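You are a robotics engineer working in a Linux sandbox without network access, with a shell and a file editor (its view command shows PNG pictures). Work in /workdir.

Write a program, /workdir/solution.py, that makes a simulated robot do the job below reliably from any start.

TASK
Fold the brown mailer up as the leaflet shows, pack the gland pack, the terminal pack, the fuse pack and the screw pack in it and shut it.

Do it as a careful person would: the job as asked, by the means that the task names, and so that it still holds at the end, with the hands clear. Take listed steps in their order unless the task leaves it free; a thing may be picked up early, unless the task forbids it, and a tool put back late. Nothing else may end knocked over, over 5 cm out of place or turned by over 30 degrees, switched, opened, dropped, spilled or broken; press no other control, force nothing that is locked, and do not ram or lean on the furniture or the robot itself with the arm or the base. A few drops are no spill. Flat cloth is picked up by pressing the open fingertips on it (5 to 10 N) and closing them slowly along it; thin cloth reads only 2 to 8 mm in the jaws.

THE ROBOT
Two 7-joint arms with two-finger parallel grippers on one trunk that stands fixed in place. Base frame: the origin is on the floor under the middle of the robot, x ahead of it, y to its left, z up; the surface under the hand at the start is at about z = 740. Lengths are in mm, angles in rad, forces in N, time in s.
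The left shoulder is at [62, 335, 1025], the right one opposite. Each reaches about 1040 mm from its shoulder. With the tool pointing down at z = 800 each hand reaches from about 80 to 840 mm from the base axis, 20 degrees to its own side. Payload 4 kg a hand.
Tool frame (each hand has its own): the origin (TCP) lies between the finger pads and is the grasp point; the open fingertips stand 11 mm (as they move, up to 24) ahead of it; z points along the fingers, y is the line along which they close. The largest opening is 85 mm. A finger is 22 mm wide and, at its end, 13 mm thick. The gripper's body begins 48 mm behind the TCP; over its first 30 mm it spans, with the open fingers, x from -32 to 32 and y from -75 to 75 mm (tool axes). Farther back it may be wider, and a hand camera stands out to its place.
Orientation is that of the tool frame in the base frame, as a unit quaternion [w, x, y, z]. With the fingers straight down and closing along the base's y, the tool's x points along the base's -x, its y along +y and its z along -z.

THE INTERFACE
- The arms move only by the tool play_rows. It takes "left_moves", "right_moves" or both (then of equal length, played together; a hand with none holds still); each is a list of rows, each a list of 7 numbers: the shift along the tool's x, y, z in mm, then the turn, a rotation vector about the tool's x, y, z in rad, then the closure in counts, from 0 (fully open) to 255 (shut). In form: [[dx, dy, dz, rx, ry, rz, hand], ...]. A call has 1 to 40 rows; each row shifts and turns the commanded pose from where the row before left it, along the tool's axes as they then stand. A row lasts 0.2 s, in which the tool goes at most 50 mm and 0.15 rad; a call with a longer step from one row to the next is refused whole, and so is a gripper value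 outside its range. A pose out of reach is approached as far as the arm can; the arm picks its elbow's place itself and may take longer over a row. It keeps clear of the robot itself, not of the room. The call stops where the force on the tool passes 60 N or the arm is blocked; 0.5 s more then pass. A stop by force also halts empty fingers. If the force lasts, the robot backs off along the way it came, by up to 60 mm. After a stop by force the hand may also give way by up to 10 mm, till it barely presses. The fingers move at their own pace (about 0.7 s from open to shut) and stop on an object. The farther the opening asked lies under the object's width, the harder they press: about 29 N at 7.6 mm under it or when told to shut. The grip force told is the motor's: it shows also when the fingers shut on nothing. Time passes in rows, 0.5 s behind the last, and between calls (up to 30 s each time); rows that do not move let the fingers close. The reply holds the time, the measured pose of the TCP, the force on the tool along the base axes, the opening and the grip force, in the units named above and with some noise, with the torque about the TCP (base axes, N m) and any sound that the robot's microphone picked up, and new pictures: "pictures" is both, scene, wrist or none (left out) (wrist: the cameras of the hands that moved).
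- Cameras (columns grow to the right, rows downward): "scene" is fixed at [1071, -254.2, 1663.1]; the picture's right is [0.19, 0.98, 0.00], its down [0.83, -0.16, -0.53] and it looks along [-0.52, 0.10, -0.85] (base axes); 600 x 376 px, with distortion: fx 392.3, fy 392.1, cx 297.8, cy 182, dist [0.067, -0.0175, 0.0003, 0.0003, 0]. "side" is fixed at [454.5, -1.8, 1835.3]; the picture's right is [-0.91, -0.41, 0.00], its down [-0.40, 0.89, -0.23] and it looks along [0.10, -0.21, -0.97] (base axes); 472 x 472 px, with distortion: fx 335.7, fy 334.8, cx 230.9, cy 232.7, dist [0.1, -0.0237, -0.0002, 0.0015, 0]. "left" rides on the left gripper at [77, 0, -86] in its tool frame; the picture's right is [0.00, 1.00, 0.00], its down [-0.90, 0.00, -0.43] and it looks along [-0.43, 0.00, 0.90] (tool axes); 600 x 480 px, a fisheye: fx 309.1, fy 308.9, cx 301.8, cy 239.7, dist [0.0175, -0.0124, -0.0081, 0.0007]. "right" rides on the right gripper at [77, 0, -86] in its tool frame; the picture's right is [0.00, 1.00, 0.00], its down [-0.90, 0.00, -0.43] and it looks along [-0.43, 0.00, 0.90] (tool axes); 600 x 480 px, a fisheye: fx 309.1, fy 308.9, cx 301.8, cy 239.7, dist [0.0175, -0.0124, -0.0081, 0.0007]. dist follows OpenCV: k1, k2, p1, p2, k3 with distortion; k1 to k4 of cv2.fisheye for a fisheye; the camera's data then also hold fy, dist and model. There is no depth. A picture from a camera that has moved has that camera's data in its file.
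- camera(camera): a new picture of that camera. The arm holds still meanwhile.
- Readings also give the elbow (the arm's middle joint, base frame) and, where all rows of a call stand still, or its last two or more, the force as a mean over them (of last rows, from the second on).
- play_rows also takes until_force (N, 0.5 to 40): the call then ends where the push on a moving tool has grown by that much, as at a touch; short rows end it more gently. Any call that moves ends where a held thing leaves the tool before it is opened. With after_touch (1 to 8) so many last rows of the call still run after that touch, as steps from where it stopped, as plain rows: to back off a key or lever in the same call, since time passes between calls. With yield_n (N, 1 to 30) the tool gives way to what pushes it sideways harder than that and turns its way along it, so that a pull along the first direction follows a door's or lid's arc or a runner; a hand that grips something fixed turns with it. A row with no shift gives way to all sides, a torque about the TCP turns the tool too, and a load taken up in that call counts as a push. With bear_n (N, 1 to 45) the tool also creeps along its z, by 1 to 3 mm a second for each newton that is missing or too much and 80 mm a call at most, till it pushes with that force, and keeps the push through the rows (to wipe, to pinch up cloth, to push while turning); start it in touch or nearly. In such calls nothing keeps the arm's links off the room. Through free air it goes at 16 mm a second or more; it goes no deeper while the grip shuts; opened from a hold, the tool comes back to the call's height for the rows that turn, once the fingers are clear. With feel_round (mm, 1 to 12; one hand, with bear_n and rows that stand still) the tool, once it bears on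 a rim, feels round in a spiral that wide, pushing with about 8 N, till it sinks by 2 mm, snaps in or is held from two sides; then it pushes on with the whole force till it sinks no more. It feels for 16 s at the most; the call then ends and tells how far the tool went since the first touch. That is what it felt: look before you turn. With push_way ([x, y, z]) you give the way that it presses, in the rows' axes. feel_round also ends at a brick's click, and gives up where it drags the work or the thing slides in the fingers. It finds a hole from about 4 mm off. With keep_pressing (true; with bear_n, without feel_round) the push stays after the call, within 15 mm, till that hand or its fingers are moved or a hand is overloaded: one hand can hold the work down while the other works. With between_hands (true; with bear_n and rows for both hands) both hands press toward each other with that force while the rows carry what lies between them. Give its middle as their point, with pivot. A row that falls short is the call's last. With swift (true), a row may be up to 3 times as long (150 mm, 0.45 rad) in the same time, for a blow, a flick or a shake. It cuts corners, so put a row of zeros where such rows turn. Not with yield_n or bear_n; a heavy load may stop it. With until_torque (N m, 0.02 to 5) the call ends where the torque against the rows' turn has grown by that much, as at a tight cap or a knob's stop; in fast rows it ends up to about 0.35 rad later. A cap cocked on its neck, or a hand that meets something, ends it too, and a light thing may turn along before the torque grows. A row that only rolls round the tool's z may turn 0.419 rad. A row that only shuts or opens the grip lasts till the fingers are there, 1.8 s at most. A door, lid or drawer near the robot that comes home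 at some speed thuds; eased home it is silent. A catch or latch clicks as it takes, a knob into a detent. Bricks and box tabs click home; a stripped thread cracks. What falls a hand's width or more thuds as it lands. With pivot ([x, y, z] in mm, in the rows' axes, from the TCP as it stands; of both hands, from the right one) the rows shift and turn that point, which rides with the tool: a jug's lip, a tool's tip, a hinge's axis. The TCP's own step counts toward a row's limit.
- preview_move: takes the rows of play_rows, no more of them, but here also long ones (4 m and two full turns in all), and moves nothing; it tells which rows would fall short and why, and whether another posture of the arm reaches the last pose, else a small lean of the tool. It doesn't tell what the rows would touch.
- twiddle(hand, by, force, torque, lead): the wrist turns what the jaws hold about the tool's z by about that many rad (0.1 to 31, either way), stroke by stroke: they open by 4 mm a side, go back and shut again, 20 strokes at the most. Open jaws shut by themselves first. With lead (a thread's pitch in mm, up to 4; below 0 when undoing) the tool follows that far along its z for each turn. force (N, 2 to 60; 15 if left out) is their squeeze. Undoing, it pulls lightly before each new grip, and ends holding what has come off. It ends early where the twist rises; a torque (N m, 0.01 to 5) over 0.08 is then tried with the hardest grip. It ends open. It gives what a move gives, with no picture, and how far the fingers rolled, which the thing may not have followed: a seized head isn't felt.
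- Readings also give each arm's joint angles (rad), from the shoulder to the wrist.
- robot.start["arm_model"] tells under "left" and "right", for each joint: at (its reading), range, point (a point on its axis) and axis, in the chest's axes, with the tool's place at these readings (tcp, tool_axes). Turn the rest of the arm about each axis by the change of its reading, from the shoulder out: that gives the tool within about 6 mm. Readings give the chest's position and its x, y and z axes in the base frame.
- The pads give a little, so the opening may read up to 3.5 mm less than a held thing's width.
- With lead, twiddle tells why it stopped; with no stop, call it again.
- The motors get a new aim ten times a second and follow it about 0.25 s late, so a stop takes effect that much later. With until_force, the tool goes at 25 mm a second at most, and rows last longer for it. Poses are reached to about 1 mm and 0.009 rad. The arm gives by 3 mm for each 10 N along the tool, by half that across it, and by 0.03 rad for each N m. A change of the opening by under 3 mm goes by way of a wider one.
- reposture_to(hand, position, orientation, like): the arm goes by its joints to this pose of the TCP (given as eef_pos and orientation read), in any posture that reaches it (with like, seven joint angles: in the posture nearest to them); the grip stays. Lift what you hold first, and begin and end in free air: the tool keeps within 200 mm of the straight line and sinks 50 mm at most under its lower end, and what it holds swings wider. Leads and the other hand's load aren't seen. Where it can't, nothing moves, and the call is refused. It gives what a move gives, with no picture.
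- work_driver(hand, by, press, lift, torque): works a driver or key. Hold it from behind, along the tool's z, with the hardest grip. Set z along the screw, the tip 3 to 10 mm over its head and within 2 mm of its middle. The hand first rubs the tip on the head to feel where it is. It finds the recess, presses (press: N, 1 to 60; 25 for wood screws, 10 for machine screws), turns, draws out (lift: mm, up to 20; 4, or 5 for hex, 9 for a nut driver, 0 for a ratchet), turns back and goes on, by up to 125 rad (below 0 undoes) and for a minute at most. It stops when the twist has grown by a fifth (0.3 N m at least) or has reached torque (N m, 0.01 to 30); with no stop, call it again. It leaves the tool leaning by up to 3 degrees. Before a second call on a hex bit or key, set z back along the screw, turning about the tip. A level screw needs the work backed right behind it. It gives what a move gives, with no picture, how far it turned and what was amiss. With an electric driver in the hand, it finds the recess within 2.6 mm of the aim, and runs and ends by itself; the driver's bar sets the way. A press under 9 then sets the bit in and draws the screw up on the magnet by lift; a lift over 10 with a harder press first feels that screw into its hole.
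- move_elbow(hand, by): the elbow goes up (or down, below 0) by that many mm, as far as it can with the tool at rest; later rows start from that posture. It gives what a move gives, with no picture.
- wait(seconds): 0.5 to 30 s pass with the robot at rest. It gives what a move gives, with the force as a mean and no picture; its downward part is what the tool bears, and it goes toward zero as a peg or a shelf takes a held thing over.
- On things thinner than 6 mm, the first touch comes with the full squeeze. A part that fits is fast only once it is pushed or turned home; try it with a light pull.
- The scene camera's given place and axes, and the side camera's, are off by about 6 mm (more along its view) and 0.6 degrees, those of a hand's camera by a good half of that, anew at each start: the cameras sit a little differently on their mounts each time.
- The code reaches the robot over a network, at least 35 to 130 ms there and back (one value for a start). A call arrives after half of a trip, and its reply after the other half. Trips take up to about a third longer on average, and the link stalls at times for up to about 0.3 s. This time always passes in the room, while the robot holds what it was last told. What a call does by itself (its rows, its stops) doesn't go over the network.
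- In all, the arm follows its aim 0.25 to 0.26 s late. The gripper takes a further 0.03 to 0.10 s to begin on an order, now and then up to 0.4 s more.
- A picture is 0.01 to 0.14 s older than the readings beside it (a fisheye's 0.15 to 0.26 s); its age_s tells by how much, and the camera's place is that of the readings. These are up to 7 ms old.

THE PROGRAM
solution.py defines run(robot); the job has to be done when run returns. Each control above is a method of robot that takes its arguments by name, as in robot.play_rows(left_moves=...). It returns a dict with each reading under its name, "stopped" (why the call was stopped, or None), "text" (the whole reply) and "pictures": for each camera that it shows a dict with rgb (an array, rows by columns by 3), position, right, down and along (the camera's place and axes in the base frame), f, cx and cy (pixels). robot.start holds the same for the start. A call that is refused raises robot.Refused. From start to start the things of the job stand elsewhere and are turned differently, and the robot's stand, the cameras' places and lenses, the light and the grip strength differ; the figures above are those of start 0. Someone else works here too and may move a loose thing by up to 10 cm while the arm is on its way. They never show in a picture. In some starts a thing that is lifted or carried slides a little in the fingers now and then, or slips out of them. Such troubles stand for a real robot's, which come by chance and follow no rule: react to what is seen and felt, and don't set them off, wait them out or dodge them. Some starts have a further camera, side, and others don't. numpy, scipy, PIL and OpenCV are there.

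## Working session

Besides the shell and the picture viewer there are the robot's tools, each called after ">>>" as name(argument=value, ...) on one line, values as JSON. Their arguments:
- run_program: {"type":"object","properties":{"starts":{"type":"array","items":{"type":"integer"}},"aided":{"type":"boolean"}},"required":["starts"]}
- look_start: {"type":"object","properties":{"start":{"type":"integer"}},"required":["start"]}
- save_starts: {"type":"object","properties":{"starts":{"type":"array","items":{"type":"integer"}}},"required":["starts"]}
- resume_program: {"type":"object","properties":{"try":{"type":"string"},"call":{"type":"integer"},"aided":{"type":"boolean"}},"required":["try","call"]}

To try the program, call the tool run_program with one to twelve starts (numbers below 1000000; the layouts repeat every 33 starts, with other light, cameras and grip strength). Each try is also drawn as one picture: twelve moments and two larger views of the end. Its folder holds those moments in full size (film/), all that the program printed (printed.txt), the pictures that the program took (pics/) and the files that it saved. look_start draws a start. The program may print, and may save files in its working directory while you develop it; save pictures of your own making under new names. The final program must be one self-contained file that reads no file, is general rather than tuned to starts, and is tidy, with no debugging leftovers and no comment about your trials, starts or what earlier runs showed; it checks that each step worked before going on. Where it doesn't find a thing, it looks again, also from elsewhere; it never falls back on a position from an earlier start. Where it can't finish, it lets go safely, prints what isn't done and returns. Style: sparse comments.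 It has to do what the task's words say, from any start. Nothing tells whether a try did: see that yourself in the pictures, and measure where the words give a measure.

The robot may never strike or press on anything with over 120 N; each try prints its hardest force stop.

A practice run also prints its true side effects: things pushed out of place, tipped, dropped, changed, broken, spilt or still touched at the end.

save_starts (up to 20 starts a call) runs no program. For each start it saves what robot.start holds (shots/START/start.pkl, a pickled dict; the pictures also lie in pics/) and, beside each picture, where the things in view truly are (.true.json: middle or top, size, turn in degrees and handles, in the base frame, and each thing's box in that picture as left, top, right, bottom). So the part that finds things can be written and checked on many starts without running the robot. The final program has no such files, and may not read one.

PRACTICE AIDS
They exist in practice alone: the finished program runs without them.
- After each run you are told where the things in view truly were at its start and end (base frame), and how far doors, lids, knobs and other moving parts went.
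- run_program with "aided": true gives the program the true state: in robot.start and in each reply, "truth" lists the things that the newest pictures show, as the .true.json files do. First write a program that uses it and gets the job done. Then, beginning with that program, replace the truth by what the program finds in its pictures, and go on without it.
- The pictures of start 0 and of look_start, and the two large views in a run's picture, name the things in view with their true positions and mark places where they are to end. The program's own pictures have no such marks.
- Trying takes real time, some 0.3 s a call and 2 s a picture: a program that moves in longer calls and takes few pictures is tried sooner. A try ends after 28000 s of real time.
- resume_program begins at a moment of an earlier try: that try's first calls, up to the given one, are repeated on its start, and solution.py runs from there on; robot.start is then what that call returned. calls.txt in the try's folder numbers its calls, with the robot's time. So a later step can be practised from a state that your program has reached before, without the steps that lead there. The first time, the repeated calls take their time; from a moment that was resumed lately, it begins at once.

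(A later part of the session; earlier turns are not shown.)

>>> run_program(starts=[6,17,23,30], aided=true)

```text
start 6: the program ran to its end; ended at 34 s after 23 calls; force stops 1, the hardest at 60 N; side effects: kit box front is still touched; picture: runs/067_start6/film.png
truly, at the start (base frame, mm): brown mailer middle [611.0, 115.0, 743.0], turned -126.0 degrees; gland pack middle [426.0, 230.0, 751.0], turned -89.0 degrees; brown mailer inside top [614.0, 112.0, 745.0], turned -126.0 degrees; terminal pack middle [630.0, -135.0, 750.0], turned -121.0 degrees; fuse pack middle [439.0, 482.0, 749.0], turned -76.0 degrees; screw pack middle [445.0, -126.0, 749.0], turned 70.0 degrees; brown mailer right inner wall middle [492.0, -51.0, 742.0], turned to 0.1 degrees (shut 90.0, open 0.0); brown mailer right wall top middle [512.0, -24.0, 742.0], turned to 0.2 degrees (shut 90.0, open 0.0); brown mailer right outer wall middle [533.0, 5.0, 742.0], turned to 0.8 degrees (shut 90.0, open 0.0); brown mailer right front ear middle [460.0, 65.0, 742.0], turned to 0.9 degrees (shut 90.0, open 0.0); brown mailer right back ear middle [613.0, -45.0, 742.0], turned to 1.0 degrees (shut 90.0, open 0.0); brown mailer front wall middle [534.0, 170.0, 743.0], turned to 0.0 degrees (shut 90.0, open 0.0); brown mailer left front ear middle [609.0, 274.0, 745.0], turned to -0.4 degrees (shut 90.0, open 0.0); brown mailer right lid wing middle [699.0, -90.0, 742.0], turned to 1.1 degrees (shut 90.0, open 0.0); brown mailer back wall middle [689.0, 59.0, 743.0], turned to -0.1 degrees (shut 90.0, open 0.0); brown mailer left outer wall middle [690.0, 224.0, 745.0], turned to -0.7 degrees (shut 90.0, open 0.0)
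truly, at the end (base frame, mm): brown mailer middle [616.0, 81.0, 743.0], turned -126.0 degrees; gland pack middle [426.0, 230.0, 751.0], turned -89.0 degrees; brown mailer inside top [619.0, 79.0, 744.0], turned -126.0 degrees; terminal pack middle [618.0, -147.0, 750.0], turned -126.0 degrees; fuse pack middle [439.0, 482.0, 749.0], turned -76.0 degrees; screw pack middle [440.0, -130.0, 749.0], turned 64.0 degrees; brown mailer front wall middle [539.0, 137.0, 743.0], turned to 0.2 degrees (shut 90.0, open 0.0); brown mailer left lid wing middle [838.0, 64.0, 744.0], turned to -0.4 degrees (shut 90.0, open 0.0); brown mailer right front ear middle [465.0, 31.0, 742.0], turned to 1.3 degrees (shut 90.0, open 0.0); brown mailer tuck flap middle [844.0, -81.0, 743.0], turned to 1.0 degrees (shut 90.0, open 0.0); leaflet middle [983.0, 12.0, 873.0], turned -89.0 degrees; brown mailer lid middle [770.0, -29.0, 743.0], turned to 0.1 degrees (shut 90.0, open 0.0); brown mailer right outer wall middle [538.0, -29.0, 742.0], turned to 0.9 degrees (shut 90.0, open 0.0); brown mailer right wall top middle [517.0, -57.0, 742.0], turned to 0.0 degrees (shut 90.0, open 0.0); brown mailer left back ear middle [767.0, 131.0, 744.0], turned to -0.2 degrees (shut 90.0, open 0.0); brown mailer right inner wall middle [497.0, -85.0, 742.0], turned to -0.0 degrees (shut 90.0, open 0.0)
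truly, parts that move: brown mailer right inner wall turns from 90 (shut) to 0 (open) degrees: 0.1 at the start, 0 to 0.1 on the way, -0 at the end; brown mailer right wall top turns from 90 (shut) to 0 (open) degrees: 0.2 at the start, 0 to 0.2 on the way, 0 at the end; brown mailer right outer wall turns from 90 (shut) to 0 (open) degrees: 0.8 at the start, 0.3 to 0.9 on the way, 0.9 at the end; brown mailer right front ear turns from 90 (shut) to 0 (open) degrees: 0.9 at the start, 0.8 to 1.3 on the way, 1.3 at the end; brown mailer right back ear turns from 90 (shut) to 0 (open) degrees: 1 at the start, 0.7 to 1.2 on the way, 0.7 at the end; brown mailer front wall turns from 90 (shut) to 0 (open) degrees: 0 at the start, 0 to 0.8 on the way, 0.2 at the end; brown mailer left front ear turns from 90 (shut) to 0 (open) degrees: -0.4 at the start, -0.4 to 0.3 on the way, 0.3 at the end; brown mailer right lid wing turns from 90 (shut) to 0 (open) degrees: 1.1 at the start, 0.8 to 1.1 on the way, 0.8 at the end
33.440047735618236
TROUBLE in test stopped in row 3 (right hand): the force on the tool passed its limit at 60 N (the readings are from after the stop); the commanded pose is now the measured one

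start 17: the program ran to its end; ended at 31 s after 21 calls; force stops 1, the hardest at 60 N; side effects: kit box front is still touched; picture: runs/067_start17/film.png
truly, at the start (base frame, mm): brown mailer middle [562.0, -2.0, 742.0], turned -53.0 degrees; gland pack middle [401.0, 307.0, 751.0], turned 3.0 degrees; brown mailer inside top [565.0, 0.0, 744.0], turned -53.0 degrees; terminal pack middle [396.0, -143.0, 750.0], turned 79.0 degrees; fuse pack middle [494.0, 343.0, 749.0], turned -98.0 degrees; screw pack middle [502.0, -322.0, 749.0], turned 42.0 degrees; brown mailer left inner wall middle [440.0, 161.0, 743.0], turned to 0.1 degrees (shut 90.0, open 0.0); brown mailer left back ear middle [561.0, 157.0, 743.0], turned to -0.2 degrees (shut 90.0, open 0.0); brown mailer left wall top middle [460.0, 134.0, 743.0], turned to -0.1 degrees (shut 90.0, open 0.0); brown mailer right front ear middle [563.0, -162.0, 742.0], turned to 0.7 degrees (shut 90.0, open 0.0); brown mailer left outer wall middle [481.0, 106.0, 743.0], turned to -0.4 degrees (shut 90.0, open 0.0); brown mailer left lid wing middle [646.0, 204.0, 745.0], turned to 0.0 degrees (shut 90.0, open 0.0); brown mailer front wall middle [485.0, -59.0, 742.0], turned to 0.1 degrees (shut 90.0, open 0.0); brown mailer right outer wall middle [642.0, -111.0, 742.0], turned to 0.4 degrees (shut 90.0, open 0.0); brown mailer right wall top middle [663.0, -139.0, 742.0], turned to 0.1 degrees (shut 90.0, open 0.0); brown mailer right inner wall middle [683.0, -166.0, 742.0], turned to 0.1 degrees (shut 90.0, open 0.0)
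truly, at the end (base frame, mm): brown mailer middle [549.0, 15.0, 742.0], turned -49.0 degrees; gland pack middle [401.0, 307.0, 751.0], turned 3.0 degrees; brown mailer inside top [552.0, 17.0, 743.0], turned -49.0 degrees; terminal pack middle [396.0, -143.0, 750.0], turned 79.0 degrees; fuse pack middle [494.0, 343.0, 749.0], turned -98.0 degrees; screw pack middle [502.0, -322.0, 749.0], turned 42.0 degrees; brown mailer front wall middle [478.0, -48.0, 742.0], turned to -0.4 degrees (shut 90.0, open 0.0); brown mailer right lid wing middle [769.0, 54.0, 744.0], turned to 1.4 degrees (shut 90.0, open 0.0); brown mailer left front ear middle [393.0, 49.0, 742.0], turned to 1.2 degrees (shut 90.0, open 0.0); brown mailer tuck flap middle [759.0, 200.0, 745.0], turned to -3.1 degrees (shut 90.0, open 0.0); brown mailer left outer wall middle [460.0, 116.0, 742.0], turned to 0.2 degrees (shut 90.0, open 0.0); brown mailer lid middle [691.0, 140.0, 743.0], turned to 1.8 degrees (shut 90.0, open 0.0); leaflet middle [902.0, 65.0, 874.0], turned -82.0 degrees; brown mailer left wall top middle [437.0, 142.0, 742.0], turned to -0.0 degrees (shut 90.0, open 0.0); brown mailer right back ear middle [705.0, -19.0, 742.0], turned to 0.7 degrees (shut 90.0, open 0.0); brown mailer left inner wall middle [414.0, 168.0, 742.0], turned to 0.1 degrees (shut 90.0, open 0.0)
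truly, parts that move: brown mailer left inner wall turns from 90 (shut) to 0 (open) degrees: 0.1 at the start, 0 to 0.2 on the way, 0.1 at the end; brown mailer left back ear turns from 90 (shut) to 0 (open) degrees: -0.2 at the start, -0.2 to 0.9 on the way, 0.9 at the end; brown mailer left wall top turns from 90 (shut) to 0 (open) degrees: -0.1 at the start, -0.2 to 0 on the way, -0 at the end; brown mailer right front ear turns from 90 (shut) to 0 (open) degrees: 0.7 at the start, 0.6 to 0.7 on the way, 0.6 at the end; brown mailer left outer wall turns from 90 (shut) to 0 (open) degrees: -0.4 at the start, -1.1 to 0.3 on the way, 0.2 at the end; brown mailer left lid wing turns from 90 (shut) to 0 (open) degrees: 0 at the start, 0 to 0 on the way, 0 at the end; brown mailer front wall turns from 90 (shut) to 0 (open) degrees: 0.1 at the start, -0.4 to 0.2 on the way, -0.4 at the end; brown mailer right outer wall turns from 90 (shut) to 0 (open) degrees: 0.4 at the start, 0.3 to 0.5 on the way, 0.3 at the end
37.453147223837504
TROUBLE in test stopped in row 4 (left hand): the force on the tool passed its limit at 60 N (the readings are from after the stop); the commanded pose is now the measured one

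start 23: the program ran to its end; ended at 57 s after 45 calls; force stops 0; side effects: none; picture: runs/067_start23/film.png
truly, at the start (base frame, mm): brown mailer middle [520.0, -58.0, 742.0], turned -71.0 degrees; gland pack middle [565.0, 323.0, 751.0], turned 124.0 degrees; brown mailer inside top [524.0, -57.0, 744.0], turned -71.0 degrees; terminal pack middle [465.0, -302.0, 750.0], turned 41.0 degrees; fuse pack middle [510.0, 239.0, 749.0], turned -21.0 degrees; screw pack middle [619.0, -413.0, 749.0], turned -49.0 degrees; brown mailer left inner wall middle [453.0, 135.0, 742.0], turned to 0.0 degrees (shut 90.0, open 0.0); brown mailer left wall top middle [464.0, 102.0, 742.0], turned to 0.0 degrees (shut 90.0, open 0.0); brown mailer left back ear middle [567.0, 94.0, 742.0], turned to -0.0 degrees (shut 90.0, open 0.0); brown mailer left outer wall middle [476.0, 69.0, 742.0], turned to 0.2 degrees (shut 90.0, open 0.0); brown mailer right front ear middle [473.0, -211.0, 742.0], turned to -0.0 degrees (shut 90.0, open 0.0); brown mailer right outer wall middle [564.0, -186.0, 742.0], turned to -0.6 degrees (shut 90.0, open 0.0); brown mailer right wall top middle [575.0, -219.0, 742.0], turned to -0.0 degrees (shut 90.0, open 0.0); brown mailer left lid wing middle [663.0, 113.0, 743.0], turned to -0.0 degrees (shut 90.0, open 0.0); brown mailer right inner wall middle [587.0, -251.0, 742.0], turned to 0.2 degrees (shut 90.0, open 0.0); brown mailer left front ear middle [389.0, 33.0, 742.0], turned to 0.5 degrees (shut 90.0, open 0.0)
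truly, at the end (base frame, mm): brown mailer middle [681.0, -75.0, 742.0], turned -70.0 degrees; gland pack middle [565.0, 323.0, 751.0], turned 124.0 degrees; brown mailer inside top [685.0, -74.0, 744.0], turned -70.0 degrees; terminal pack middle [465.0, -302.0, 750.0], turned 41.0 degrees; fuse pack middle [510.0, 239.0, 749.0], turned -21.0 degrees; screw pack middle [619.0, -413.0, 749.0], turned -49.0 degrees; brown mailer left inner wall middle [611.0, 116.0, 742.0], turned to 0.2 degrees (shut 90.0, open 0.0); brown mailer right front ear middle [637.0, -229.0, 743.0], turned to -0.0 degrees (shut 90.0, open 0.0); brown mailer left wall top middle [623.0, 84.0, 742.0], turned to -0.0 degrees (shut 90.0, open 0.0); brown mailer left front ear middle [549.0, 13.0, 742.0], turned to 0.5 degrees (shut 90.0, open 0.0); brown mailer left outer wall middle [635.0, 51.0, 741.0], turned to 0.4 degrees (shut 90.0, open 0.0); brown mailer front wall middle [592.0, -108.0, 742.0], turned to 0.2 degrees (shut 90.0, open 0.0); brown mailer right outer wall middle [727.0, -202.0, 743.0], turned to -0.2 degrees (shut 90.0, open 0.0); brown mailer left back ear middle [726.0, 78.0, 742.0], turned to 0.5 degrees (shut 90.0, open 0.0); brown mailer right wall top middle [739.0, -235.0, 743.0], turned to 0.2 degrees (shut 90.0, open 0.0); brown mailer right inner wall middle [751.0, -267.0, 743.0], turned to 0.1 degrees (shut 90.0, open 0.0)
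truly, parts that move: brown mailer left inner wall turns from 90 (shut) to 0 (open) degrees: 0 at the start, 0 to 0.2 on the way, 0.2 at the end; brown mailer left wall top turns from 90 (shut) to 0 (open) degrees: 0 at the start, 0 to 0.1 on the way, -0 at the end; brown mailer left back ear turns from 90 (shut) to 0 (open) degrees: -0 at the start, -0 to 0.6 on the way, 0.5 at the end; brown mailer left outer wall turns from 90 (shut) to 0 (open) degrees: 0.2 at the start, -0.1 to 0.7 on the way, 0.4 at the end; brown mailer right front ear turns from 90 (shut) to 0 (open) degrees: -0 at the start, -0 to 0.1 on the way, -0 at the end; brown mailer right outer wall turns from 90 (shut) to 0 (open) degrees: -0.6 at the start, -0.7 to 0.2 on the way, -0.2 at the end; brown mailer right wall top turns from 90 (shut) to 0 (open) degrees: -0 at the start, -0.1 to 0.2 on the way, 0.2 at the end; brown mailer left lid wing turns from 90 (shut) to 0 (open) degrees: -0 at the start, -0 to -0 on the way, -0 at the end
53.74373086334538
[681.  -73.  289.6] 44.852259966217275
reached test

start 30: the program ran to its end; ended at 36 s after 27 calls; force stops 1, the hardest at 60 N; side effects: kit box front is still touched; kit leaflet is still touched; picture: runs/067_start30/film.png
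truly, at the start (base frame, mm): brown mailer middle [580.0, -104.0, 742.0], turned -107.0 degrees; gland pack middle [351.0, 262.0, 751.0], turned 119.0 degrees; brown mailer inside top [584.0, -105.0, 744.0], turned -107.0 degrees; terminal pack middle [586.0, -457.0, 750.0], turned -147.0 degrees; fuse pack middle [495.0, 255.0, 749.0], turned 150.0 degrees; screw pack middle [395.0, 32.0, 749.0], turned -33.0 degrees; brown mailer left front ear middle [527.0, 47.0, 742.0], turned to 0.2 degrees (shut 90.0, open 0.0); brown mailer left inner wall middle [639.0, 91.0, 742.0], turned to 0.0 degrees (shut 90.0, open 0.0); brown mailer left wall top middle [629.0, 59.0, 742.0], turned to 0.0 degrees (shut 90.0, open 0.0); brown mailer right inner wall middle [520.0, -299.0, 743.0], turned to -0.0 degrees (shut 90.0, open 0.0); brown mailer left outer wall middle [619.0, 25.0, 742.0], turned to 0.1 degrees (shut 90.0, open 0.0); brown mailer right wall top middle [530.0, -266.0, 743.0], turned to -0.0 degrees (shut 90.0, open 0.0); brown mailer right front ear middle [452.0, -199.0, 742.0], turned to -0.0 degrees (shut 90.0, open 0.0); brown mailer right outer wall middle [541.0, -233.0, 743.0], turned to -0.1 degrees (shut 90.0, open 0.0); brown mailer right back ear middle [633.0, -254.0, 743.0], turned to -0.0 degrees (shut 90.0, open 0.0); brown mailer front wall middle [489.0, -76.0, 742.0], turned to 0.0 degrees (shut 90.0, open 0.0)
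truly, at the end (base frame, mm): brown mailer middle [621.0, -106.0, 742.0], turned -109.0 degrees; gland pack middle [351.0, 262.0, 751.0], turned 119.0 degrees; brown mailer inside top [625.0, -107.0, 743.0], turned -109.0 degrees; terminal pack middle [586.0, -457.0, 750.0], turned -147.0 degrees; fuse pack middle [495.0, 255.0, 749.0], turned 150.0 degrees; screw pack middle [395.0, 32.0, 749.0], turned -33.0 degrees; brown mailer tuck flap middle [886.0, -197.0, 743.0], turned to -0.7 degrees (shut 90.0, open 0.0); brown mailer right front ear middle [490.0, -197.0, 742.0], turned to 1.3 degrees (shut 90.0, open 0.0); brown mailer front wall middle [531.0, -75.0, 742.0], turned to 0.1 degrees (shut 90.0, open 0.0); brown mailer lid middle [800.0, -168.0, 743.0], turned to 0.2 degrees (shut 90.0, open 0.0); brown mailer left lid wing middle [839.0, -59.0, 743.0], turned to -0.0 degrees (shut 90.0, open 0.0); brown mailer right outer wall middle [577.0, -234.0, 742.0], turned to 0.1 degrees (shut 90.0, open 0.0); brown mailer right wall top middle [566.0, -267.0, 742.0], turned to -0.0 degrees (shut 90.0, open 0.0); leaflet middle [992.0, -56.0, 873.0], turned -98.0 degrees; brown mailer back wall middle [712.0, -137.0, 742.0], turned to 0.2 degrees (shut 90.0, open 0.0); brown mailer right lid wing middle [764.0, -277.0, 743.0], turned to -0.0 degrees (shut 90.0, open 0.0)
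truly, parts that move: brown mailer left front ear turns from 90 (shut) to 0 (open) degrees: 0.2 at the start, 0.2 to 0.2 on the way, 0.2 at the end; brown mailer left inner wall turns from 90 (shut) to 0 (open) degrees: 0 at the start, 0 to 0 on the way, 0 at the end; brown mailer left wall top turns from 90 (shut) to 0 (open) degrees: 0 at the start, 0 to 0 on the way, 0 at the end; brown mailer right inner wall turns from 90 (shut) to 0 (open) degrees: -0 at the start, -0 to -0 on the way, -0 at the end; brown mailer left outer wall turns from 90 (shut) to 0 (open) degrees: 0.1 at the start, 0.1 to 0.2 on the way, 0.2 at the end; brown mailer right wall top turns from 90 (shut) to 0 (open) degrees: -0 at the start, -0 to -0 on the way, -0 at the end; brown mailer right front ear turns from 90 (shut) to 0 (open) degrees: -0 at the start, -0 to 1.4 on the way, 1.3 at the end; brown mailer right outer wall turns from 90 (shut) to 0 (open) degrees: -0.1 at the start, -0.1 to 0.2 on the way, 0.1 at the end
47.52540969502172
TROUBLE in test stopped in row 2 (right hand): the force on the tool passed its limit at 60 N (the readings are from after the stop); the commanded pose is now the measured one
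```

```bash
cd /workdir && ls && wc -l src/*.py && cat e1.py mk.py
```

```text
cam.py
dev.py
e1.py
e_main.py
fitc.py
geo.py
kin.py
lib.py
lib0.py
mk.py
pics
runs
sheet.py
shots
solution.py
src
src_059
start0
t10.py
t11.py
t2.py
t3.py
t4.py
t5.py
t6.py
t7.py
t8.py
t9.py
tr.py
v
  127 src/a_core.py
  277 src/b_see.py
  300 src/c_fold.py
   64 src/d_pack.py
  244 src/e_job.py
   60 src/z_dev.py
 1072 total
def test(j):
    j.room=Room(j.eyes.first,j.place); print(j.room.overlap(outline(j.place)).max())
    j.unwind()
    j.push_off_leaflet()
    j.survey(); print(j.place,j.room.overlap(outline(j.place)).max())
STAGES=[('test',test)]
import sys,glob
a=sys.argv[1:]; stop=None
if a and a[-1].startswith('stop='): stop=a.pop()[5:]
res=None
if a:
    d='runs/'+a[0] if '_' in a[0] else glob.glob('runs/%03d_*'%int(a[0]))[0]; stage=a[1]; want=a[2] if len(a)>2 else stage
    mf=glob.glob(d+'/**/marks.txt',recursive=True)[0]
    l=[x for x in open(mf) if x.startswith('@ '+want+' ')][-1].split()
    res=(stage,l[3])
    calls=[x.split() for x in open(d+'/calls.txt')]
    print('try',d[5:],'call',[c[0] for c in calls if abs(float(c[1])-float(l[2]))<0.06])
src=''.join(open(f).read() for f in sorted(glob.glob('src/*.py')))+open('e1.py').read()+f'\nRESUME={res!r}\nSTOP={stop!r}\n'
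compile(src,'solution.py','exec'); open('solution.py','w').write(src)
```

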